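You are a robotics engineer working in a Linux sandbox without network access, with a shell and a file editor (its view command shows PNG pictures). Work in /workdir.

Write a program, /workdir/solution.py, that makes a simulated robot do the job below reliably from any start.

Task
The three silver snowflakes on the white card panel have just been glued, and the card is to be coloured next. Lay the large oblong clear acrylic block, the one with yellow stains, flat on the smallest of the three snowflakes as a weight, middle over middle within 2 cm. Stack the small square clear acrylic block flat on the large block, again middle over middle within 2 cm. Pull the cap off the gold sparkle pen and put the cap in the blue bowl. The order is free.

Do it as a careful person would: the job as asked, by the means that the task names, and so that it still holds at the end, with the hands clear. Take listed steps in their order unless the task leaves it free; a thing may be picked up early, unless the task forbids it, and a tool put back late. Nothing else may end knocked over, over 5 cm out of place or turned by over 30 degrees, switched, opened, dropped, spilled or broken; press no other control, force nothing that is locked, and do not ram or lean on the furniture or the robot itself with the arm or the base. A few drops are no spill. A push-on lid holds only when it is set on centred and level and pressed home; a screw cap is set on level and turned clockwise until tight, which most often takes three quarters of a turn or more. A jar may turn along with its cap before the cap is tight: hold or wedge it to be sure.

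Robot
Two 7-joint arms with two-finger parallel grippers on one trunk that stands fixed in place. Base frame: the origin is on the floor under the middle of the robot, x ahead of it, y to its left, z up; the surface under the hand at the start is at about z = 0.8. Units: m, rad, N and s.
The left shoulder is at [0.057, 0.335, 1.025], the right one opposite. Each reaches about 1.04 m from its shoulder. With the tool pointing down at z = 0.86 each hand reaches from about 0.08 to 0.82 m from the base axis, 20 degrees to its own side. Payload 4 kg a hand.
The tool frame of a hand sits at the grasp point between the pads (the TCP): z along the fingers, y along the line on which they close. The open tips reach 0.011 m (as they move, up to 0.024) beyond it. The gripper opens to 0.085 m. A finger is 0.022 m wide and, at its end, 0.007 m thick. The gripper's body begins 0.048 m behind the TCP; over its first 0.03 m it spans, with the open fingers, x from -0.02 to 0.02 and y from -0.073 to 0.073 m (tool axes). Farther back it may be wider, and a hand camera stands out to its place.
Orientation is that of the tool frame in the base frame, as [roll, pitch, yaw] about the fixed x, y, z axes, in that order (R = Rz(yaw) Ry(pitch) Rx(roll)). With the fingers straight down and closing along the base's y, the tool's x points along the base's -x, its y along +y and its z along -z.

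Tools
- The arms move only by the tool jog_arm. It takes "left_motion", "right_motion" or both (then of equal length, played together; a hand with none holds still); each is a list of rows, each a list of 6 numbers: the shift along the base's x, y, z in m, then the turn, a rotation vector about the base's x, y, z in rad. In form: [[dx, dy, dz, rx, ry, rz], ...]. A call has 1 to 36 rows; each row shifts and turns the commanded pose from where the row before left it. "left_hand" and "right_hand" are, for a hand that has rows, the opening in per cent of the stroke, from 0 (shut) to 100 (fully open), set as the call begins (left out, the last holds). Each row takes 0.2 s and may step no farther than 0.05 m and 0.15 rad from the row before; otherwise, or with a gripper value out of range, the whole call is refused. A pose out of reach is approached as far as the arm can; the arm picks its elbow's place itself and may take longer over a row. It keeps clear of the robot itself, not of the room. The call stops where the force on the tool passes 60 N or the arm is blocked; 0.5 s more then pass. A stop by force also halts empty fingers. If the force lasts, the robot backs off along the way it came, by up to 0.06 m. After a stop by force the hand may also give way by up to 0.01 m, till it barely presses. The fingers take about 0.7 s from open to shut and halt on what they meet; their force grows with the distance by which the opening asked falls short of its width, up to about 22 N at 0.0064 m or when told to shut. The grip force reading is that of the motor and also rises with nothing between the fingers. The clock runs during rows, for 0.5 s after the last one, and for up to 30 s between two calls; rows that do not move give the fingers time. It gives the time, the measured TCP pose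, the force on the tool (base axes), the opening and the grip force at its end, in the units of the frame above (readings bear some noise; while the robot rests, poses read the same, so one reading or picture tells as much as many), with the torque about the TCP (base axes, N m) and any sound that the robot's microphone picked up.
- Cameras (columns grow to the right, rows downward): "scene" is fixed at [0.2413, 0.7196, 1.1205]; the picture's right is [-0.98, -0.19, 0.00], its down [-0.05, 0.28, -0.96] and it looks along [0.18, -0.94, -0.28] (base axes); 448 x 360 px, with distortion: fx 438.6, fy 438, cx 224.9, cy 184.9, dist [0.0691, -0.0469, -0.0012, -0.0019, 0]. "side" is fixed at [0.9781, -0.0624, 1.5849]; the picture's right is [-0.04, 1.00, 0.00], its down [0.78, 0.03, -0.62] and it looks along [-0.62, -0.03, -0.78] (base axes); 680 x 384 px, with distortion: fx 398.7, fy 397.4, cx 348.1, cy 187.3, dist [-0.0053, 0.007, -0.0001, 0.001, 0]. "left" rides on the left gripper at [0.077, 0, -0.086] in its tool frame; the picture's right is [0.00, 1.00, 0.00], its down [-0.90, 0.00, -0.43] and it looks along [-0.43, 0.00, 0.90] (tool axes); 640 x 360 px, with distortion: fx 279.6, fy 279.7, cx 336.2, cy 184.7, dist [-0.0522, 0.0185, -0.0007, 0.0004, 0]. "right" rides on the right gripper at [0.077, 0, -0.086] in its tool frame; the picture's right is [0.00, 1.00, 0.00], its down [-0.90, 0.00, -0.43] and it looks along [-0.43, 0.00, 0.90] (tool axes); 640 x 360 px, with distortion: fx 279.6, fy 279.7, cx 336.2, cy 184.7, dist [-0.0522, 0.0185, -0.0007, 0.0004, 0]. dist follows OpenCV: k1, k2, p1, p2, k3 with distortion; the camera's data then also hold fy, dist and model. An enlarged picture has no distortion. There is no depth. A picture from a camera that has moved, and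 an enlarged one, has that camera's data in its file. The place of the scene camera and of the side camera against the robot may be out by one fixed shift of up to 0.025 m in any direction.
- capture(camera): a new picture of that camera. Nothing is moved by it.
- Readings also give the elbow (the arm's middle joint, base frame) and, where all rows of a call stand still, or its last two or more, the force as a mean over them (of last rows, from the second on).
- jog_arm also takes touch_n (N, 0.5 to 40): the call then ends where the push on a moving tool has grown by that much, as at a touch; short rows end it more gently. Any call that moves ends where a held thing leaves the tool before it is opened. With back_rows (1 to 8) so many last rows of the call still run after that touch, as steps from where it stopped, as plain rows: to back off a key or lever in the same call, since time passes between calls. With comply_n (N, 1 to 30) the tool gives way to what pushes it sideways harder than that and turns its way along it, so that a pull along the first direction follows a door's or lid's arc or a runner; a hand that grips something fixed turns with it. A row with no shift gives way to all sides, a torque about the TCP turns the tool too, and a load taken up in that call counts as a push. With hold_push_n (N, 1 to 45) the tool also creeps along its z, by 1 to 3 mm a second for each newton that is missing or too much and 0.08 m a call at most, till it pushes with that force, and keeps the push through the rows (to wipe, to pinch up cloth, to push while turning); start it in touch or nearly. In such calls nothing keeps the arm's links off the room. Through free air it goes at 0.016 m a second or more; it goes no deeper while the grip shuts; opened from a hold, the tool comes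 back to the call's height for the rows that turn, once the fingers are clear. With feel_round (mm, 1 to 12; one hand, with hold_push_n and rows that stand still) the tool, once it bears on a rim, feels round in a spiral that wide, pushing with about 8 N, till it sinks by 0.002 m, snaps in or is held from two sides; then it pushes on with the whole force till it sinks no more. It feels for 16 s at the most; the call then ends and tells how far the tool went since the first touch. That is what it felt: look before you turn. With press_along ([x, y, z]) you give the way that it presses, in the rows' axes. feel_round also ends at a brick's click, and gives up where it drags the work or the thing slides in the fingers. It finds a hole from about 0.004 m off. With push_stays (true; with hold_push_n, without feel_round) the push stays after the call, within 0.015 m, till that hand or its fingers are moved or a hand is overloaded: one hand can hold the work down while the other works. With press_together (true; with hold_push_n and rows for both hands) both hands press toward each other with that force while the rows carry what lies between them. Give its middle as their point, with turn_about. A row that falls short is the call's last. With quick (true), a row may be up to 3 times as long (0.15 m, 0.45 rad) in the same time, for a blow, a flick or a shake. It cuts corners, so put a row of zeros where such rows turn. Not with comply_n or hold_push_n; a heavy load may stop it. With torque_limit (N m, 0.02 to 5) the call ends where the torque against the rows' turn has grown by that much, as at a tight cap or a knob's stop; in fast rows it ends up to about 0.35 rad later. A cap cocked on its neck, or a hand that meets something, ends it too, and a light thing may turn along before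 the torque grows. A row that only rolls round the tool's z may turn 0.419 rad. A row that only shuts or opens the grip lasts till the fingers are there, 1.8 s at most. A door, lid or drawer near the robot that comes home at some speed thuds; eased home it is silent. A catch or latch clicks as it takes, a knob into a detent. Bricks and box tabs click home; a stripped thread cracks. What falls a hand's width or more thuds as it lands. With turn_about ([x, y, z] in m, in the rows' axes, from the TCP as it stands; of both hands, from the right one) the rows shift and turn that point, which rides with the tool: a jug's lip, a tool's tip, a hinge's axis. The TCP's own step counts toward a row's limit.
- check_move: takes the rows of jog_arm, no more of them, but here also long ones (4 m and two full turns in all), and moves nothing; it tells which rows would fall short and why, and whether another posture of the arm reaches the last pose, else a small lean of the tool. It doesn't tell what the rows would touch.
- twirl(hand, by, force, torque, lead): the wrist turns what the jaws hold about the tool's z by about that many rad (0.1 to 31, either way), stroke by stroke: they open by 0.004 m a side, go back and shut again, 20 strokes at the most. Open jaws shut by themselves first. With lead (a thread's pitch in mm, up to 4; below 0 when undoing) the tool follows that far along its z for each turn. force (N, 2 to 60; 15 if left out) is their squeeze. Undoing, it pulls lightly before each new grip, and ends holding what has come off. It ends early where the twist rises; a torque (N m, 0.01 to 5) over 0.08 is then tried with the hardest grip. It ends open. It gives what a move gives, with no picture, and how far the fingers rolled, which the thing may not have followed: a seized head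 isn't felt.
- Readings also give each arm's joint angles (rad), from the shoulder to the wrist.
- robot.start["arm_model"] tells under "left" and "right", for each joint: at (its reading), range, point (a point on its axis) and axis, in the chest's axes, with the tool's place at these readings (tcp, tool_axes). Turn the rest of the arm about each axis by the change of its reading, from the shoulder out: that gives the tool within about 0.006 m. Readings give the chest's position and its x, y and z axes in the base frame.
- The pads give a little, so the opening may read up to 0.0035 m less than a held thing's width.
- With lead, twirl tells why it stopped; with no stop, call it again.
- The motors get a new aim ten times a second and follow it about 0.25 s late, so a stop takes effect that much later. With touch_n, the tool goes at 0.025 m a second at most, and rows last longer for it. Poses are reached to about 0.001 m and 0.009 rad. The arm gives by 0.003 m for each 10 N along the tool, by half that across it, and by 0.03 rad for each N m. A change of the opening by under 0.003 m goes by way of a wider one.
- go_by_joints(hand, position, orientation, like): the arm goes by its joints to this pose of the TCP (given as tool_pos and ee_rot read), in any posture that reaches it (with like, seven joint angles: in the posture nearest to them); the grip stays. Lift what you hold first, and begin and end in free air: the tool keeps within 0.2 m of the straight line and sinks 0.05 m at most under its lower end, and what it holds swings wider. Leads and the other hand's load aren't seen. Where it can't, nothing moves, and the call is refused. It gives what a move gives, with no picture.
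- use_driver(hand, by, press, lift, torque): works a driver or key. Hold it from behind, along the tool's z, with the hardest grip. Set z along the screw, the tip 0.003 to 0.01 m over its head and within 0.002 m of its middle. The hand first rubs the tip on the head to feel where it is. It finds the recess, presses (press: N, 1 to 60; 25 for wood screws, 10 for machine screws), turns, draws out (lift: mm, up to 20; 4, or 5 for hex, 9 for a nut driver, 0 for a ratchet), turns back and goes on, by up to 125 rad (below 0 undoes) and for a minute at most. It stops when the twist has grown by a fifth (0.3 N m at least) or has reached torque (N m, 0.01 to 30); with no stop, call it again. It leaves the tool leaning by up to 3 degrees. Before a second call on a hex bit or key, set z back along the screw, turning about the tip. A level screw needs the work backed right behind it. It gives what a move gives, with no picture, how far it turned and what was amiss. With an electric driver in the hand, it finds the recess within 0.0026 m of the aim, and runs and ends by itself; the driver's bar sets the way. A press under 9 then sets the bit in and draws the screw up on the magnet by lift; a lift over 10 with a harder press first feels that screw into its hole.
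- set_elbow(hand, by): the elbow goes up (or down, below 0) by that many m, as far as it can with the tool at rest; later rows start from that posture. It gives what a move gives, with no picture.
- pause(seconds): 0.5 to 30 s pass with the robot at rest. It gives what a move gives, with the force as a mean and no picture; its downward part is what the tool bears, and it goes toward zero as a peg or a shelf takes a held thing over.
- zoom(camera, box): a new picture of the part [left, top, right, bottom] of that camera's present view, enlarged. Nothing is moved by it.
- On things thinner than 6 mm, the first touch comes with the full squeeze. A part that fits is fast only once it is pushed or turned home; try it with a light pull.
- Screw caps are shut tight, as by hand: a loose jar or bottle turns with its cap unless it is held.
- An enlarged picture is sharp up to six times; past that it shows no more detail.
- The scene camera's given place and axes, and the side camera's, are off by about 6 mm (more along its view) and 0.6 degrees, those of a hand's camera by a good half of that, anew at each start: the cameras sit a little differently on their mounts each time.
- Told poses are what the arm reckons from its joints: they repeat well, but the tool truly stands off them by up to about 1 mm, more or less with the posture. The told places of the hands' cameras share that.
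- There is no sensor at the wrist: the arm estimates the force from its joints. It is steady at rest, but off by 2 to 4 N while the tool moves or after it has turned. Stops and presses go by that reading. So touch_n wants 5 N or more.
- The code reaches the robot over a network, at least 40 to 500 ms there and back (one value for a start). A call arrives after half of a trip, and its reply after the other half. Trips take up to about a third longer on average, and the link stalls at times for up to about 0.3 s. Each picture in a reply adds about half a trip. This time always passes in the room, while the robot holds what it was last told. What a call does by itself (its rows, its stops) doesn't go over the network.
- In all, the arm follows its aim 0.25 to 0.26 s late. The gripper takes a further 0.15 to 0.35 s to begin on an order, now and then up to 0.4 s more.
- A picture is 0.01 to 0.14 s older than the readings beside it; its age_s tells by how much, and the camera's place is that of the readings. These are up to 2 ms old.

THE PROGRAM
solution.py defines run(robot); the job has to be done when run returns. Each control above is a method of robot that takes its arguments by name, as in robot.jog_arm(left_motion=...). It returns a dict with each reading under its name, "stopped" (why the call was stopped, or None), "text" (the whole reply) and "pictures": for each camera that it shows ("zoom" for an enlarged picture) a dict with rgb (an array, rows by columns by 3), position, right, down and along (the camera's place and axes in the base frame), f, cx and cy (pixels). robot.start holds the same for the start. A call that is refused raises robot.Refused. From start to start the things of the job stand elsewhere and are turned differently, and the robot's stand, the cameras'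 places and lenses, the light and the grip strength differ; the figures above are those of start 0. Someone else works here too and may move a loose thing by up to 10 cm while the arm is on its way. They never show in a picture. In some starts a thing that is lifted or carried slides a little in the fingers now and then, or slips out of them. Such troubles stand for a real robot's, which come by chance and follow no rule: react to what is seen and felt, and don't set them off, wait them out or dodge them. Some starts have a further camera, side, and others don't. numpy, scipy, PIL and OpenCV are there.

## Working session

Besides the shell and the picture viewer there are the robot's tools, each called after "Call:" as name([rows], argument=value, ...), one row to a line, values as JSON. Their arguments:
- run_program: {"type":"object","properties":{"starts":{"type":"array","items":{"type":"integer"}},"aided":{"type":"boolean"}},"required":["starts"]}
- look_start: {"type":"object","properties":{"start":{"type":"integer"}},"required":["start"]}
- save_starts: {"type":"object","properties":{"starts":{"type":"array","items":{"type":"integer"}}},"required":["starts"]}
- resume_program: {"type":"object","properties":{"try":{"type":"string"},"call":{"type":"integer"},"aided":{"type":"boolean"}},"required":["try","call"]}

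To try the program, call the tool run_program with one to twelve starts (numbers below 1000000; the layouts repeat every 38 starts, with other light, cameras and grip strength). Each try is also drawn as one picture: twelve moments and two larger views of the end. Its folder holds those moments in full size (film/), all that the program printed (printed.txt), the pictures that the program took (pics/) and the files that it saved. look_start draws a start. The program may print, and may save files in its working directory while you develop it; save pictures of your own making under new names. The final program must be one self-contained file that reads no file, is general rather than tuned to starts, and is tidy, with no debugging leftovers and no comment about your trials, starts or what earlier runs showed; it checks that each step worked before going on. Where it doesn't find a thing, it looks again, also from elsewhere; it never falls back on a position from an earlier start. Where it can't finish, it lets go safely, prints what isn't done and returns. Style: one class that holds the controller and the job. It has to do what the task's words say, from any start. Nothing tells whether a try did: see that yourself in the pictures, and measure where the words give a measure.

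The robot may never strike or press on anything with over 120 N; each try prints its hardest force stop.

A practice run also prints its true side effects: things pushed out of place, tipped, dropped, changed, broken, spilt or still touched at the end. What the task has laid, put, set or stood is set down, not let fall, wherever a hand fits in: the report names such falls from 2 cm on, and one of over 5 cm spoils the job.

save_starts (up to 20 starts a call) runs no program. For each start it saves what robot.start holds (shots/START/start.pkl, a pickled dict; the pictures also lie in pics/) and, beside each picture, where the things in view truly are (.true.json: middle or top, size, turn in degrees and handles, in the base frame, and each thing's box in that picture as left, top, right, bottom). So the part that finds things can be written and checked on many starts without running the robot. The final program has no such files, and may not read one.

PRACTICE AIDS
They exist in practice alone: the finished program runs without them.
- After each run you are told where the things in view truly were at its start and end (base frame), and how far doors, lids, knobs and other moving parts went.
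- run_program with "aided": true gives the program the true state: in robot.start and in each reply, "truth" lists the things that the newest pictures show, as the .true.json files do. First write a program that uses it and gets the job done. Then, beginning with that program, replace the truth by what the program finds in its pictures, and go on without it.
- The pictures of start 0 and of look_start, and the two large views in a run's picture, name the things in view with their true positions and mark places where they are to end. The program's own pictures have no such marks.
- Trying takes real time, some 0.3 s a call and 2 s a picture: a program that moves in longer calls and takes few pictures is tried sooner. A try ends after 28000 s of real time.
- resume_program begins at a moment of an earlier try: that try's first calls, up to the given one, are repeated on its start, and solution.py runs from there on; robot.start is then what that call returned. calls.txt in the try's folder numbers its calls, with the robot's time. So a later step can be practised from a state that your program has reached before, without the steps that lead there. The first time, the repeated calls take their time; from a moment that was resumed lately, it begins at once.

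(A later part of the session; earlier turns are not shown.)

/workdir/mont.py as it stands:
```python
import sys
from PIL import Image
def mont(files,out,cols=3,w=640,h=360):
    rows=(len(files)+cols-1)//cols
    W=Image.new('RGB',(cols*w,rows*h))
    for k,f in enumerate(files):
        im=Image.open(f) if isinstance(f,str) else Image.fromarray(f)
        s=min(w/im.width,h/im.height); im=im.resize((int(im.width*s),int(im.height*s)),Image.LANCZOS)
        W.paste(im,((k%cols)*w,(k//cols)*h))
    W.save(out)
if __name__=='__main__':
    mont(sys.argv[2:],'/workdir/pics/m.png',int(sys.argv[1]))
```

```bash
cd /workdir; cut -c1-190 runs/007_start0/log.txt | grep -v "truth" | head -230
```

```text
SURVEY
  1 t5.6 go_ right [0.3802, -0.4504, 1.06] F [-1.5, 0.8, 2.0] w 0.0852 0.1 q [-0.6, -0.2, 0.0, 2.1, -0.4, 0.9, 0.8]  
  2 t14.2 go_ left [0.5603, 0.2203, 1.0395] F [-2.3, 0.2, 3.8] w 0.0852 0.0 q [0.3, 0.2, -0.0, 1.8, 0.2, 0.7, -0.4]  
  4 t16.8 go_ left [0.3394, 0.2198, 1.0602] F [-1.1, -0.1, 2.5] w 0.0852 0.1 q [0.7, -0.3, -0.0, 2.2, 0.4, 0.9, -0.8]  
  6 t22.9 go_ left [0.3799, 0.4494, 1.0597] F [-2.7, -1.1, 2.9] w 0.0852 0.1 q [-0.6, -0.2, 0.0, 2.1, -0.4, 0.9, 0.8]  
  7 t28.0 go_ right [0.5799, -0.0999, 1.04] F [-1.9, 0.7, 1.1] w 0.0852 0.1 q [0.5, 0.3, -0.0, 1.6, 0.3, 0.8, -0.7]  
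  9 t31.0 go_ right [0.34, -0.0597, 1.0598] F [-0.9, 1.1, 1.2] w 0.0852 0.2 q [1.0, 0.0, -0.2, 1.9, 0.5, 1.0, -1.3]  
  11 t38.0 go_ right [0.3601, -0.4202, 1.0597] F [-1.5, 0.9, -0.5] w 0.0852 0.1 q [-0.5, -0.3, 0.1, 2.2, -0.3, 0.8, 0.7]  
mount {'left': array([-0.003 , -0.0008,  0.0037]), 'right': array([ 0.006 , -0.003 , -0.0045])}
FIND flake v0 r0.34 score 0.68 [ 0.7206 -0.0178] 0 err [ 1.6 -0.8] 1.3s
FIND flake v1 r0.34 score 0.40 [ 0.4567 -0.1244] 0 err [-262.3 -107.4] 1.4s
FIND flake v2 r0.34 score 0.66 [ 0.721  -0.0157] 0 err [2.  1.3] 1.4s
FIND flake v3 r0.34 score 0.48 [ 0.5798 -0.458 ] 0 err [-139.2 -441. ] 1.4s
FIND flake v4 r0.34 score 0.55 [ 0.5819 -0.4527] 0 err [-137.1 -435.7] 1.4s
  13 t48.7 go_ right [0.6862, -0.0377, 0.9504] F [-1.5, 1.1, 1.4] w 0.0852 0.1 q [0.4, 0.7, -0.0, 1.3, -0.1, 0.7, 0.2]  
FIND flake v5 r0.13 score 0.69 [ 0.7206 -0.0158] 0 err [1.6 1.2] 0.4s
LIES large flake False
FIND large v0 r0.34 score 0.41 [0.8073 0.2171] 150 err [484.3 362.1] 1.4s
FIND large v1 r0.34 score 0.38 [0.2318 0.14  ] 38 err [-91.2 285. ] 1.2s
FIND large v2 r0.34 score 0.33 [ 0.4541 -0.1229] 136 err [131.1  22.1] 1.4s
FIND large v3 r0.34 score 0.45 [ 0.3263 -0.1422] 88 err [3.3 2.8] 1.4s
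FIND large v4 r0.34 score 0.51 [ 0.3271 -0.1594] 92 err [  4.1 -14.4] 1.7s
  clutter large 92 0.036
  clutter large 272 0.036
GRASP large left [272. 302.] failed 0
  15 t60.2 go_ right [0.3793, -0.4497, 1.06] F [-1.2, 0.8, 1.3] w 0.0852 0.1 q [-0.6, -0.2, 0.0, 2.1, -0.4, 0.9, 0.8]  
  16 t64.6 go_ left [0.326, -0.1192, 0.9494] F [-1.4, -0.6, 1.7] w 0.0852 0.1 q [0.8, 0.4, -0.1, 1.9, -0.5, 0.6, 1.1]  
FIND large v6 r0.13 score 0.53 [ 0.313  -0.1346] 172 err [-10.   10.4] 0.4s
TRACE large v7 None
SURVEY
  19 t71.6 go_ left [0.6002, 0.2196, 1.0395] F [-2.4, -0.7, 2.0] w 0.0852 0.2 q [0.3, 0.3, 0.0, 1.7, 0.2, 0.7, -0.4]  
  21 t74.2 go_ left [0.3798, 0.2204, 1.0605] F [-1.2, -0.5, 2.7] w 0.0852 0.0 q [0.5, -0.2, -0.0, 2.1, 0.3, 0.8, -0.7]  
  23 t79.8 go_ left [0.3801, 0.4498, 1.0602] F [-2.4, 0.4, 3.3] w 0.0852 0.1 q [-0.6, -0.2, 0.0, 2.1, -0.3, 0.9, 0.8]  
  24 t84.7 go_ right [0.6206, -0.1003, 1.0396] F [-1.5, 0.7, 0.9] w 0.0852 0.0 q [0.5, 0.4, 0.0, 1.4, 0.3, 0.9, -0.6]  
  26 t87.8 go_ right [0.3802, -0.0602, 1.06] F [-1.8, 1.8, 2.1] w 0.0852 0.0 q [0.9, 0.1, -0.1, 1.9, 0.5, 1.0, -1.2]  
  28 t94.2 go_ right [0.4, -0.4195, 1.0596] F [-0.5, 0.5, 1.8] w 0.0852 0.1 q [-0.3, -0.2, 0.1, 2.1, -0.3, 0.8, 0.6]  
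mount {'left': array([-0.0023, -0.0008,  0.0037]), 'right': array([ 0.006 , -0.0023, -0.0045])}
FIND large v8 r0.34 score 0.39 [0.8075 0.2171] 148 err [484.5 362.1] 1.8s
FIND large v9 r0.34 score 0.38 [0.2567 0.1364] 36 err [-66.3 281.4] 1.8s
FIND large v10 r0.34 score 0.39 [ 0.4374 -0.14  ] 88 err [114.4   5. ] 1.6s
FIND large v11 r0.34 score 0.31 [ 0.4524 -0.1359] 62 err [129.4   9.1] 1.7s
FIND large v12 r0.34 score 0.30 [ 0.3177 -0.143 ] 180 err [-5.3  2. ] 1.6s
SURVEY
  30 t104.8 go_ right [0.3795, -0.4501, 1.0603] F [-2.0, 0.6, 1.4] w 0.0852 0.1 q [-0.6, -0.2, 0.0, 2.1, -0.4, 0.9, 0.8]  
  31 t108.5 go_ left [0.5309, 0.2737, 1.0396] F [-2.1, 0.1, 2.9] w 0.0852 0.0 q [0.1, 0.1, -0.0, 1.9, 0.1, 0.7, -0.2]  
  33 t111.3 go_ left [0.3103, 0.2746, 1.06] F [-3.5, -0.6, 2.1] w 0.0852 0.1 q [0.5, -0.5, 0.0, 2.3, 0.3, 0.9, -0.6]  
  35 t116.6 go_ left [0.3799, 0.4499, 1.0599] F [-2.9, 0.6, 1.4] w 0.0852 0.0 q [-0.6, -0.2, 0.0, 2.1, -0.4, 0.9, 0.8]  
  36 t122.2 go_ right [0.5506, -0.046, 1.0396] F [-2.2, 0.6, 0.9] w 0.0852 0.0 q [0.7, 0.4, -0.0, 1.5, 0.4, 0.9, -0.9]  
  38 t125.3 go_ right [0.3102, -0.006, 1.0603] F [-2.2, 1.8, 1.2] w 0.0852 0.2 q [1.2, 0.1, -0.1, 1.8, 0.5, 1.1, -1.5]  
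  40 t131.8 go_ right [0.3305, -0.3663, 1.0603] F [-1.5, 1.7, 1.8] w 0.0852 0.2 q [-0.2, -0.4, 0.0, 2.2, -0.1, 0.9, 0.3]  
mount {'left': array([-0.0023, -0.0008,  0.0037]), 'right': array([ 0.0052, -0.0023, -0.0038])}
FIND large v13 r0.34 score 0.27 [ 0.439  -0.0464] 76 err [116.   98.6] 1.2s
FIND large v14 r0.34 score 0.36 [0.2349 0.1952] 172 err [-88.1 340.2] 1.5s
FIND large v15 r0.34 score 0.38 [0.8048 0.2216] 144 err [481.8 366.6] 1.4s
FIND large v16 r0.34 score 0.41 [ 0.3255 -0.1422] 92 err [2.5 2.8] 1.6s
FIND large v17 r0.34 score 0.39 [ 0.3263 -0.1531] 88 err [ 3.3 -8.1] 1.2s
SURVEY
  42 t141.4 go_ right [0.3802, -0.4506, 1.06] F [-2.2, 2.1, 1.4] w 0.0852 0.0 q [-0.6, -0.2, 0.0, 2.1, -0.4, 0.9, 0.8]  
  43 t146.4 go_ left [0.5632, 0.1404, 1.0402] F [-2.7, 0.4, 2.4] w 0.0852 0.0 q [0.5, 0.3, -0.0, 1.7, 0.3, 0.8, -0.7]  
  45 t149.1 go_ left [0.3434, 0.1401, 1.0606] F [-3.3, -1.6, 3.3] w 0.0852 0.0 q [0.9, -0.1, 0.0, 2.1, 0.5, 1.0, -1.2]  
  47 t155.9 go_ left [0.3798, 0.4504, 1.0598] F [-2.5, -0.9, 2.6] w 0.0852 0.2 q [-0.6, -0.2, 0.0, 2.1, -0.4, 0.9, 0.8]  
  48 t160.5 go_ right [0.5837, -0.1797, 1.0401] F [-1.7, 1.6, 0.9] w 0.0852 0.0 q [0.4, 0.3, 0.0, 1.7, 0.2, 0.7, -0.5]  
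  50 t163.7 go_ right [0.3431, -0.14, 1.0605] F [-2.3, 0.3, 1.2] w 0.0852 0.1 q [0.9, -0.1, -0.0, 2.1, 0.5, 1.0, -1.2]  
  52 t171.3 go_ right [0.3632, -0.5, 1.0603] F [-2.2, 1.6, 0.4] w 0.0852 0.0 q [-0.8, -0.2, 0.1, 2.1, -0.4, 0.9, 1.0]  
mount {'left': array([-0.0023,  0.    ,  0.0037]), 'right': array([ 0.006 , -0.0023, -0.0045])}
FIND large v18 r0.34 score 0.43 [0.8049 0.2147] 145 err [481.9 359.7] 1.6s
FIND large v19 r0.34 score 0.48 [ 0.3254 -0.1348] 88 err [ 2.4 10.2] 1.7s
FIND large v20 r0.34 score 0.38 [ 0.7648 -0.4532] 174 err [ 441.8 -308.2] 1.8s
FIND large v21 r0.34 score 0.38 [ 0.3056 -0.1477] 135 err [-17.4  -2.7] 1.7s
FIND large v22 r0.34 score 0.28 [ 0.589  -0.6779] 61 err [ 266.  -532.9] 1.6s
  clutter large 88 0.008
  clutter large 268 0.007
GRASP large left [268. 298.] failed 0
  54 t181.7 go_ right [0.3801, -0.4501, 1.06] F [-1.2, 0.7, 0.9] w 0.0852 0.0 q [-0.6, -0.2, 0.0, 2.1, -0.4, 0.9, 0.8]  
  55 t186.0 go_ left [0.3259, -0.0947, 0.9494] F [-0.4, 0.1, 1.8] w 0.0852 0.0 q [0.8, 0.3, -0.0, 1.9, -0.6, 0.6, 1.2]  
FIND large v23 r0.13 score 0.68 [ 0.3244 -0.1453] 90 err [ 1.4 -0.3] 0.3s
  58 t188.3 jog left [0.3247, -0.142, 0.8889] F [-1.6, -0.7, 1.9] w 0.0804 0.1 q [0.8, 0.5, -0.1, 1.9, -0.7, 0.4, 1.2]  
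FIND large v24 r0.03 score 0.59 [ 0.3213 -0.148 ] 84 err [-1.7 -3. ] 0.3s
  60 t192.7 jog left [0.3253, -0.1419, 0.8223] F [-0.6, 0.3, 0.4] w 0.0804 0.0 q [0.7, 0.7, -0.2, 1.9, -0.7, 0.2, 1.4]  
  61 t194.7 jog left [0.3252, -0.1424, 0.8234] F [1.0, -0.2, 2.9] w 0.0528 0.9 q [0.7, 0.7, -0.2, 1.9, -0.7, 0.3, 1.4]  
  62 t196.7 jog left [0.3254, -0.1422, 0.8225] F [-0.4, -0.1, 0.7] w 0.08 0.1 q [0.7, 0.7, -0.2, 1.9, -0.7, 0.3, 1.4]  
  63 t198.4 jog left [0.3251, -0.1413, 0.8897] F [-0.2, -0.2, 1.1] w 0.08 0.2 q [0.8, 0.5, -0.1, 1.9, -0.7, 0.4, 1.2]  
  64 t200.0 jog left [0.3253, -0.1416, 0.9505] F [-0.9, 1.1, 0.8] w 0.0852 0.0 q [0.9, 0.4, 0.0, 1.8, -0.6, 0.6, 1.1]  
  clutter large 90 0.243
  clutter large 270 0.246
GRASP large left [270. 300.] failed 1
  65 t201.1 go_ left [0.3248, -0.1049, 0.9507] F [0.0, 0.4, 0.3] w 0.0852 0.1 q [0.8, 0.4, -0.0, 1.9, -0.6, 0.6, 1.2]  
FIND large v25 r0.13 score 0.66 [ 0.3485 -0.2058] 88 err [-1.5  3.2] 0.5s
  clutter large 88 0.0
  clutter large 268 0.0
GRASP large left [268. 298.] failed 1
  67 t203.4 go_ left [0.3496, -0.1657, 0.9502] F [-1.1, -0.2, 0.2] w 0.0852 0.2 q [0.9, 0.5, -0.0, 1.7, -0.5, 0.7, 1.1]  
FIND large v26 r0.13 score 0.81 [ 0.3511 -0.2093] 88 err [ 1.1 -0.3] 0.5s
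  70 t206.1 jog left [0.3512, -0.2058, 0.8874] F [-1.2, -0.1, -0.3] w 0.0804 0.0 q [0.9, 0.6, -0.1, 1.6, -0.5, 0.5, 1.1]  
FIND large v27 r0.03 score 0.80 [ 0.3496 -0.2098] 90 err [-0.4 -0.8] 0.2s
  72 t210.3 jog left [0.3511, -0.2057, 0.8235] F [-0.1, -0.1, 1.1] w 0.0804 0.0 q [0.8, 0.8, -0.2, 1.7, -0.6, 0.4, 1.2]  
  73 t212.1 jog left [0.3512, -0.2057, 0.8235] F [0.4, -0.3, 1.5] w 0.064 22.0 q [0.8, 0.8, -0.2, 1.7, -0.6, 0.4, 1.2]  
  74 t213.5 jog left [0.3508, -0.2051, 0.8693] F [1.8, 0.9, -0.9] w 0.064 21.5 q [0.9, 0.7, -0.1, 1.7, -0.6, 0.5, 1.1]  
  75 t218.5 jog left [0.6769, 0.0642, 0.8695] F [-0.1, -0.2, 0.0] w 0.064 22.2 q [0.3, 0.8, 0.1, 1.4, -0.6, 0.7, 1.2]  
FIND flake v28 r0.13 score 0.83 [ 0.7186 -0.0198] 0 err [-0.4 -2.8] 0.9s
  77 t221.2 jog left [0.7185, -0.0127, 0.8689] F [0.6, 0.2, 0.8] w 0.064 21.9 q [0.4, 0.9, 0.1, 1.1, -0.6, 0.8, 1.0]  
  78 t223.3 jog left [0.7192, -0.0123, 0.8407] F [-0.1, -1.0, -1.5] w 0.064 21.9 q [0.4, 1.0, 0.1, 1.1, -0.6, 0.8, 1.1]  
  79 t227.9 jog left [0.7191, -0.0128, 0.8278] F [0.8, 0.3, 0.2] w 0.064 22.1 q [0.4, 1.0, 0.1, 1.1, -0.6, 0.8, 1.1] stopped in row 20 (left hand): the force on the tool changed by as much a
  80 t229.7 jog left [0.7191, -0.0128, 0.8279] F [0.6, 0.2, -0.3] w 0.0804 0.0 q [0.4, 1.0, 0.1, 1.1, -0.6, 0.8, 1.1]  
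  81 t231.4 jog left [0.7189, -0.0123, 0.8899] F [0.8, 0.1, -0.7] w 0.0804 0.0 q [0.4, 0.9, 0.1, 1.0, -0.5, 0.9, 1.0]  
  82 t233.0 jog left [0.7185, -0.0116, 0.9503] F [-0.4, -0.2, -1.1] w 0.0852 0.1 q [0.4, 0.9, 0.1, 0.9, -0.5, 1.0, 0.9]  
  83 t236.3 go_ left [0.6857, 0.0038, 0.9502] F [0.3, 0.4, -0.5] w 0.0852 0.1 q [0.5, 0.7, -0.0, 1.3, -0.0, 0.7, 0.1]  
FIND flake v29 r0.13 score 0.94 [ 0.7206 -0.0178] 0 err [ 1.6 -0.8] 1.2s
FIND large v29 r0.045 score 0.87 [ 0.7225 -0.015 ] 118 err [2.5 1. ] 0.3s
LIES large flake True
  85 t239.2 go_ left [0.6878, 0.0052, 0.9503] F [-0.2, 0.2, 0.7] w 0.0852 0.0 q [0.5, 0.7, -0.0, 1.3, -0.0, 0.7, 0.1]  
FIND large v30 r0.13 score 0.85 [ 0.722  -0.0148] 118 err [2.  1.2] 0.6s
LIES small large False
FIND small v18 r0.34 score 0.73 [0.4248 0.2184] 13 err [7.8 0.4] 0.9s
FIND small v19 r0.34 score 0.75 [0.4193 0.2181] 13 err [2.3 0.1] 0.9s
FIND small v20 r0.34 score 0.42 [ 0.834  -0.2261] 78 err [ 417.  -444.1] 1.0s
FIND small v21 r0.34 score 0.59 [ 0.2416 -0.0908] 86 err [-175.4 -308.8] 0.9s
FIND small v22 r0.34 score 0.33 [ 0.3283 -0.1828] 92 err [ -88.7 -400.8] 1.0s
  clutter small 13 0.0
  clutter small 104 0.0
  clutter small 194 0.0
  clutter small 284 0.0
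GRASP small right [13. -2.] failed 0
  87 t248.8 go_ left [0.3798, 0.4501, 1.0606] F [0.1, -0.1, 0.0] w 0.0852 0.1 q [-0.6, -0.2, 0.0, 2.1, -0.4, 0.9, 0.8]  
  88 t255.6 go_ right [0.3802, 0.209, 0.9506] F [-1.6, -0.8, 0.8] w 0.0852 0.1 q [1.2, 0.6, 0.0, 1.4, 0.5, 0.9, -1.2]  
FIND small v31 r0.13 score 0.82 [0.4186 0.2189] 13 err [1.6 0.9] 0.3s
  91 t257.5 jog right [0.4162, 0.2183, 0.8912] F [-1.5, 0.9, 2.1] w 0.0644 0.0 q [1.2, 0.8, 0.0, 1.4, 0.5, 0.8, -1.3]  
FIND small v32 r0.03 score 0.78 [0.4199 0.2156] 10 err [ 2.9 -2.4] 0.2s
  93 t261.9 jog right [0.4154, 0.2176, 0.8261] F [-1.1, 0.3, -0.4] w 0.064 0.0 q [1.2, 0.8, 0.1, 1.4, 0.6, 0.6, -1.4]  
  94 t263.6 jog right [0.4154, 0.2174, 0.826] F [-0.8, 0.0, 0.0] w 0.048 21.4 q [1.2, 0.8, 0.1, 1.4, 0.6, 0.6, -1.4]  
  95 t265.0 jog right [0.4148, 0.2177, 0.873] F [-0.9, 1.6, -1.3] w 0.048 22.1 q [1.2, 0.8, 0.0, 1.4, 0.5, 0.8, -1.3]  
  96 t269.0 jog right [0.648, -0.0127, 0.8724] F [-0.9, 0.6, -1.1] w 0.048 21.9 q [0.6, 0.8, 0.0, 1.4, 0.5, 0.6, -1.0]  
FIND large v33 r0.13 score 0.73 [ 0.721  -0.0148] 118 err [1.  1.2] 0.6s
  98 t271.0 jog right [0.7182, -0.0158, 0.8727] F [-1.5, -1.2, -1.0] w 0.048 21.6 q [0.5, 0.9, -0.0, 1.2, 0.4, 0.7, -0.9]  
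  99 t272.6 jog right [0.7187, -0.0149, 0.8553] F [0.1, 1.4, 0.5] w 0.048 21.6 q [0.5, 0.9, -0.0, 1.2, 0.4, 0.7, -0.9]  
  100 t277.2 jog right [0.7191, -0.0151, 0.8426] F [-0.1, -0.7, 0.4] w 0.048 21.8 q [0.6, 0.9, -0.0, 1.2, 0.5, 0.6, -0.9] stopped in row 20 (right hand): the force on the tool changed by as 
  101 t279.1 jog right [0.7191, -0.0151, 0.8426] F [-0.2, -0.4, -0.2] w 0.064 0.1 q [0.6, 0.9, -0.0, 1.2, 0.5, 0.6, -0.9]  
  102 t280.5 jog right [0.7187, -0.0151, 0.8895] F [-1.0, 1.1, -2.0] w 0.064 0.0 q [0.5, 0.9, -0.0, 1.1, 0.4, 0.8, -0.8]  
  103 t282.1 jog right [0.7187, -0.0153, 0.9502] F [0.3, -0.1, -1.3] w 0.0852 0.0 q [0.5, 0.8, -0.1, 1.1, 0.4, 0.9, -0.8]  
  104 t285.5 go_ right [0.6871, -0.0345, 0.9506] F [0.2, 0.0, -0.3] w 0.0848 0.0 q [0.4, 0.7, -0.0, 1.3, -0.1, 0.7, 0.1]  
FIND large v34 r0.13 score 0.79 [ 0.7219 -0.0132] 118 err [1.9 2.8] 0.6s
TRACE small v35 score 0.80 [ 0.7221 -0.0152] 0.8160000000000001 err [ 1.1 -0.2]
LIES small large True
FIND pen v18 r0.34 score 0.24 [0.7648 0.3089] 162 err [292.6 430.1] 1.1s
FIND pen v19 r0.34 score 0.75 [ 0.4577 -0.1365] 90 err [ 1.7 -3.5] 1.1s
FIND pen v20 r0.34 score 0.80 [ 0.4597 -0.1312] 90 err [3.7 1.8] 1.2s
FIND pen v21 r0.34 score 0.77 [ 0.4586 -0.1318] 90 err [2.6 1.2] 1.2s
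FIND pen v22 r0.34 score 0.21 [ 0.5966 -0.3979] 74 err [ 145.3 -265.5] 1.0s
  107 t299.0 go_ right [0.4595, -0.1713, 0.9498] F [0.8, -0.5, -2.1] w 0.0852 0.1 q [-0.0, 0.4, -0.0, 1.9, -0.7, 1.0, 2.0]  
FIND pen v36 r0.13 score 0.79 [ 0.4567 -0.1302] 90 err [0.7 2.8] 0.4s
GOLD 0.45
  109 t301.7 jog right [0.4569, -0.167, 0.8939] F [-0.4, -0.7, -0.9] w 0.0268 0.0 q [-0.0, 0.5, -0.0, 2.0, -0.8, 0.9, 2.2]  
FIND pen v37 r0.03 score 0.80 [ 0.4567 -0.1312] 90 err [0.7 1.8] 0.2s
  111 t305.9 jog right [0.457, -0.1664, 0.8295] F [0.2, 0.5, -0.2] w 0.0268 0.1 q [-0.1, 0.6, -0.1, 2.0, -0.9, 0.7, 2.3]  
  112 t307.9 jog right [0.4569, -0.1664, 0.8296] F [0.3, 0.7, 0.1] w 0.0112 22.2 q [-0.1, 0.6, -0.1, 2.0, -0.9, 0.7, 2.3]  
  113 t311.8 go_ left [0.456, 0.0996, 0.9499] F [1.0, 0.0, -0.1] w 0.0852 0.0 q [0.1, 0.4, -0.0, 1.9, -0.7, 0.9, 1.9]  
  114 t313.0 jog left [0.4564, 0.0096, 0.8892] F [1.0, -0.6, 0.1] w 0.0268 0.0 q [0.3, 0.6, -0.1, 1.9, -0.8, 0.7, 1.8]  
  115 t314.0 jog left [0.4571, -0.0504, 0.86] F [0.8, -0.6, -0.6] w 0.0272 0.0 q [0.4, 0.6, -0.1, 1.8, -0.9, 0.6, 1.8]  
  116 t316.1 jog left [0.4565, -0.0507, 0.8286] F [0.5, -0.7, 0.5] w 0.0268 0.1 q [0.4, 0.7, -0.2, 1.8, -0.9, 0.5, 1.9]  
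  117 t317.9 jog left [0.4562, -0.0507, 0.8285] F [-0.7, -0.9, 1.1] w 0.0112 21.7 q [0.3, 0.7, -0.2, 1.8, -0.9, 0.5, 1.9]  
  118 t321.7 jog left [0.4565, 0.0097, 0.8295] F [-0.1, -0.3, 0.6] w 0.0112 21.9 q [0.2, 0.7, -0.2, 1.9, -0.9, 0.5, 2.0]  {'heard': 'pop'}
  119 t323.5 jog left [0.4565, 0.0097, 0.8295] F [-0.6, -0.2, 0.5] w 0.0272 0.0 q [0.2, 0.7, -0.2, 1.9, -0.9, 0.5, 2.0]  
  120 t324.9 jog left [0.4561, 0.01, 0.8697] F [-0.1, 0.5, -1.3] w 0.0272 0.1 q [0.3, 0.6, -0.2, 1.9, -0.8, 0.6, 1.9]  
  121 t326.7 jog left [0.4562, 0.1001, 0.9498] F [-0.4, -0.9, 0.2] w 0.0852 0.1 q [0.1, 0.4, -0.1, 1.9, -0.7, 0.9, 1.9]  
  122 t330.6 go_ left [0.3796, 0.4499, 1.0603] F [0.1, 0.1, 0.0] w 0.0852 0.0 q [-0.6, -0.2, 0.0, 2.1, -0.4, 0.9, 0.8]  
  123 t332.4 jog right [0.4569, -0.1665, 0.8296] F [0.4, 0.4, -0.6] w 0.0276 0.0 q [-0.1, 0.6, -0.1, 2.0, -0.9, 0.7, 2.3]  
  124 t334.2 jog right [0.4569, -0.1675, 0.8905] F [0.0, 0.4, -1.6] w 0.0276 0.0 q [-0.0, 0.5, -0.0, 2.0, -0.8, 0.8, 2.2]  
  125 t335.6 jog right [0.4567, -0.1666, 0.9498] F [1.2, -0.6, -0.3] w 0.0852 0.0 q [-0.0, 0.4, -0.0, 1.9, -0.7, 1.0, 2.0]  
  126 t336.4 go_ right [0.4566, -0.1702, 0.9495] F [2.4, 0.8, -0.2] w 0.0852 0.1 q [-0.0, 0.4, -0.0, 1.9, -0.7, 1.0, 2.0]  
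FIND pen v38 r0.13 score 0.80 [ 0.4572 -0.1302] 90 err [1.2 2.8] 0.3s
GOLD 0.04
FIND bowl v18 r0.34 score 0.28 [0.8192 0.2303] 0 err [342.2 596.3] 0.2s
FIND bowl v19 r0.34 score 0.17 [0.5992 0.0985] 0 err [122.2 464.5] 0.2s
FIND bowl v20 r0.34 score 0.21 [ 0.5392 -0.3792] 0 err [ 62.2 -13.2] 0.2s
FIND bowl v21 r0.34 score 0.70 [ 0.4786 -0.3643] 0 err [1.6 1.7] 0.2s
FIND bowl v22 r0.34 score 0.71 [ 0.4796 -0.3662] 0 err [ 2.6 -0.2] 0.2s
  128 t340.2 go_ right [0.4509, -0.3946, 0.9502] F [-0.2, 1.4, -0.8] w 0.0852 0.0 q [-0.5, 0.2, 0.0, 2.1, -0.7, 0.8, 1.8]  
FIND bowl v39 r0.13 score 0.76 [ 0.4781 -0.3647] 0 err [1.1 1.3] 0.1s
LIES cap bowl False
  clutter cap 90 0.0
  clutter cap 270 0.0
GRASP cap left [270. 300.] failed 0
  130 t344.4 go_ right [0.3803, -0.4499, 1.0602] F [-0.8, 0.8, 0.3] w 0.0852 0.1 q [-0.6, -0.2, -0.0, 2.1, -0.4, 0.9, 0.8]  
  131 t347.6 go_ left [0.4563, 0.0423, 0.9498] F [0.3, 0.0, 0.3] w 0.0852 0.1 q [0.4, 0.4, 0.0, 1.8, -0.6, 0.9, 1.6]  
FIND cap v40 r0.13 score 0.76 [ 0.4575 -0.0013] 90 err [ 1.5 -2.3] 0.4s
  134 t350.2 jog left [0.4574, 0.0031, 0.8939] F [0.0, 1.0, -0.7] w 0.0264 0.1 q [0.4, 0.5, -0.0, 1.8, -0.7, 0.7, 1.7]  
FIND cap v41 r0.03 score 0.77 [ 0.4575 -0.0003] 90 err [ 1.5 -1.3] 0.2s
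  136 t354.4 jog left [0.457, 0.0026, 0.829] F [-0.3, -0.6, 1.6] w 0.0264 0.0 q [0.4, 0.7, -0.1, 1.9, -0.8, 0.5, 1.8]  
  137 t356.2 jog left [0.4572, 0.0027, 0.8293] F [-0.1, -1.3, 2.0] w 0.0112 22.2 q [0.4, 0.7, -0.1, 1.9, -0.8, 0.5, 1.8]  
  138 t357.6 jog left [0.4582, 0.0022, 0.8769] F [0.6, -2.2, 0.2] w 0.0112 21.8 q [0.4, 0.6, -0.1, 1.8, -0.7, 0.7, 1.7]  
  139 t361.5 jog left [0.4409, -0.3045, 0.8766] F [0.9, -0.9, 0.5] w 0.0112 21.9 q [1.3, 0.9, 0.5, 1.2, -0.6, 0.7, 0.4]  
FIND bowl v42 r0.13 score 0.75 [ 0.4766 -0.3677] 0 err [-0.4 -1.7] 0.0s
  141 t363.0 jog left [0.4772, -0.3611, 0.8758] F [-0.1, -0.8, 0.8] w 0.0112 21.7 q [1.2, 1.1, 0.5, 0.8, -0.6, 0.8, 0.3]  
  142 t365.1 jog left [0.4771, -0.3612, 0.85] F [-0.4, 0.9, 1.3] w 0.0112 21.8 q [1.2, 1.1, 0.5, 0.9, -0.6, 0.8, 0.3]  
  143 t369.8 jog left [0.4774, -0.3624, 0.8366] F [-0.3, -0.9, 0.2] w 0.0112 21.4 q [1.2, 1.1, 0.5, 0.9, -0.6, 0.8, 0.3] stopped in row 20 (left hand): the force on the tool changed by as mu
  144 t371.7 jog left [0.4772, -0.3612, 0.8365] F [0.0, -0.2, -1.1] w 0.0272 0.0 q [1.2, 1.1, 0.5, 0.9, -0.6, 0.8, 0.3]  
  145 t373.5 jog left [0.4775, -0.361, 0.8905] F [0.1, 0.8, -2.2] w 0.0272 0.1 q [1.2, 1.0, 0.5, 0.8, -0.6, 0.9, 0.3]  
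  146 t374.9 jog left [0.4773, -0.3611, 0.9494] F [-0.6, -1.2, -0.7] w 0.0852 0.1 q [1.2, 1.0, 0.5, 0.7, -0.5, 1.0, 0.2]  
  147 t377.2 go_ left [0.4586, -0.3297, 0.9499] F [0.5, -0.6, -1.1] w 0.0852 0.1 q [1.0, 0.9, -0.0, 0.9, -0.0, 0.8, 0.0]  
FIND bowl v43 r0.13 score 0.75 [ 0.4781 -0.3677] 0 err [ 1.1 -1.7] 0.0s
FIND cap v43 r0.045 score 0.94 [ 0.4799 -0.3638] 120 err [ 1.9 -1.8] 0.1s
LIES cap bowl True
  149 t380.1 go_ left [0.6855, 0.0029, 0.9505] F [-0.1, 0.3, -1.2] w 0.0852 0.0 q [0.5, 0.7, 0.0, 1.3, -0.1, 0.7, 0.1]  
FIND flake v44 r0.13 score 0.88 [ 0.7206 -0.0178] 0 err [ 1.6 -0.8] 1.4s
FIND large v44 r0.045 score 0.86 [ 0.7223 -0.0145] 118 err [2.3 1.5] 0.3s
LIES large flake True
  151 t383.2 go_ left [0.6876, 0.0059, 0.9498] F [0.4, 0.0, -0.7] w 0.0852 0.1 q [0.5, 0.7, 0.0, 1.3, -0.1, 0.7, 0.1]  
FIND large v45 r0.13 score 0.86 [ 0.7225 -0.0145] 118 err [2.5 1.5] 0.7s
TRACE small v46 score 0.83 [ 0.7231 -0.0162] 0.8160000000000001 err [ 2.1 -1.2]
LIES small large True
  154 t388.9 go_ left [0.3797, 0.4506, 1.0598] F [-0.4, 0.1, -1.0] w 0.0852 0.0 q [-0.6, -0.2, 0.0, 2.1, -0.4, 0.9, 0.8]  
```

```bash
cd /workdir; grep -n -B3 -A3 "truth large" runs/007_start0/log.txt | cut -c1-170 | head -30; cat > show.py <<'E'
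import sys,pickle
from mont import mont
d=sys.argv[1]; ks=[int(k) for k in sys.argv[2].split(',')]; cols=int(sys.argv[3]) if len(sys.argv)>3 else 3
mont([pickle.load(open(f'runs/{d}/view_{k:03d}.pkl','rb'))['rgb'] for k in ks],'pics/m.png',cols,640,360)
E
python3 show.py 007_start0 3,4,6,7,11,16,19,21,23,24,25,26
```

```text
76-FIND large v23 r0.13 score 0.68 [ 0.3244 -0.1453] 90 err [ 1.4 -0.3] 0.3s
77-  58 t188.3 jog left [0.3247, -0.142, 0.8889] F [-1.6, -0.7, 1.9] w 0.0804 0.1 q [0.8, 0.5, -0.1, 1.9, -0.7, 0.4, 1.2]  
78-FIND large v24 r0.03 score 0.59 [ 0.3213 -0.148 ] 84 err [-1.7 -3. ] 0.3s
79:      truth large acrylic block [0.323, -0.145, 0.806] -90.0 -> [0.35, -0.209, 0.806] -90.0 0
80-  60 t192.7 jog left [0.3253, -0.1419, 0.8223] F [-0.6, 0.3, 0.4] w 0.0804 0.0 q [0.7, 0.7, -0.2, 1.9, -0.7, 0.2, 1.4]  
81-  61 t194.7 jog left [0.3252, -0.1424, 0.8234] F [1.0, -0.2, 2.9] w 0.0528 0.9 q [0.7, 0.7, -0.2, 1.9, -0.7, 0.3, 1.4]  
82-  62 t196.7 jog left [0.3254, -0.1422, 0.8225] F [-0.4, -0.1, 0.7] w 0.08 0.1 q [0.7, 0.7, -0.2, 1.9, -0.7, 0.3, 1.4]  
--
96-FIND large v27 r0.03 score 0.80 [ 0.3496 -0.2098] 90 err [-0.4 -0.8] 0.2s
97-  72 t210.3 jog left [0.3511, -0.2057, 0.8235] F [-0.1, -0.1, 1.1] w 0.0804 0.0 q [0.8, 0.8, -0.2, 1.7, -0.6, 0.4, 1.2]  
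98-  73 t212.1 jog left [0.3512, -0.2057, 0.8235] F [0.4, -0.3, 1.5] w 0.064 22.0 q [0.8, 0.8, -0.2, 1.7, -0.6, 0.4, 1.2]  
99:      truth large acrylic block [0.351, -0.209, 0.806] -91.0 -> [0.351, -0.208, 0.852] -91.0 1
100-  74 t213.5 jog left [0.3508, -0.2051, 0.8693] F [1.8, 0.9, -0.9] w 0.064 21.5 q [0.9, 0.7, -0.1, 1.7, -0.6, 0.5, 1.1]  
101:      truth large acrylic block [0.351, -0.208, 0.852] -91.0 -> [0.678, 0.061, 0.852] -61.0 0
102-  75 t218.5 jog left [0.6769, 0.0642, 0.8695] F [-0.1, -0.2, 0.0] w 0.064 22.2 q [0.3, 0.8, 0.1, 1.4, -0.6, 0.7, 1.2]  
103-FIND flake v28 r0.13 score 0.83 [ 0.7186 -0.0198] 0 err [-0.4 -2.8] 0.9s
104:      truth large acrylic block [0.678, 0.062, 0.852] -61.0 -> [0.72, -0.016, 0.852] -61.0 0
105-  77 t221.2 jog left [0.7185, -0.0127, 0.8689] F [0.6, 0.2, 0.8] w 0.064 21.9 q [0.4, 0.9, 0.1, 1.1, -0.6, 0.8, 1.0]  
106:      truth large acrylic block [0.72, -0.016, 0.852] -61.0 -> [0.72, -0.015, 0.823] -61.0 0
107-  78 t223.3 jog left [0.7192, -0.0123, 0.8407] F [-0.1, -1.0, -1.5] w 0.064 21.9 q [0.4, 1.0, 0.1, 1.1, -0.6, 0.8, 1.1]  
108:      truth large acrylic block [0.72, -0.015, 0.823] -61.0 -> [0.72, -0.016, 0.81] -61.0 0
109-  79 t227.9 jog left [0.7191, -0.0128, 0.8278] F [0.8, 0.3, 0.2] w 0.064 22.1 q [0.4, 1.0, 0.1, 1.1, -0.6, 0.8, 1.1] stopped in row 20 (left hand): the force on the t
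110-  80 t229.7 jog left [0.7191, -0.0128, 0.8279] F [0.6, 0.2, -0.3] w 0.0804 0.0 q [0.4, 1.0, 0.1, 1.1, -0.6, 0.8, 1.1]  
111-  81 t231.4 jog left [0.7189, -0.0123, 0.8899] F [0.8, 0.1, -0.7] w 0.0804 0.0 q [0.4, 0.9, 0.1, 1.0, -0.5, 0.9, 1.0]  
```

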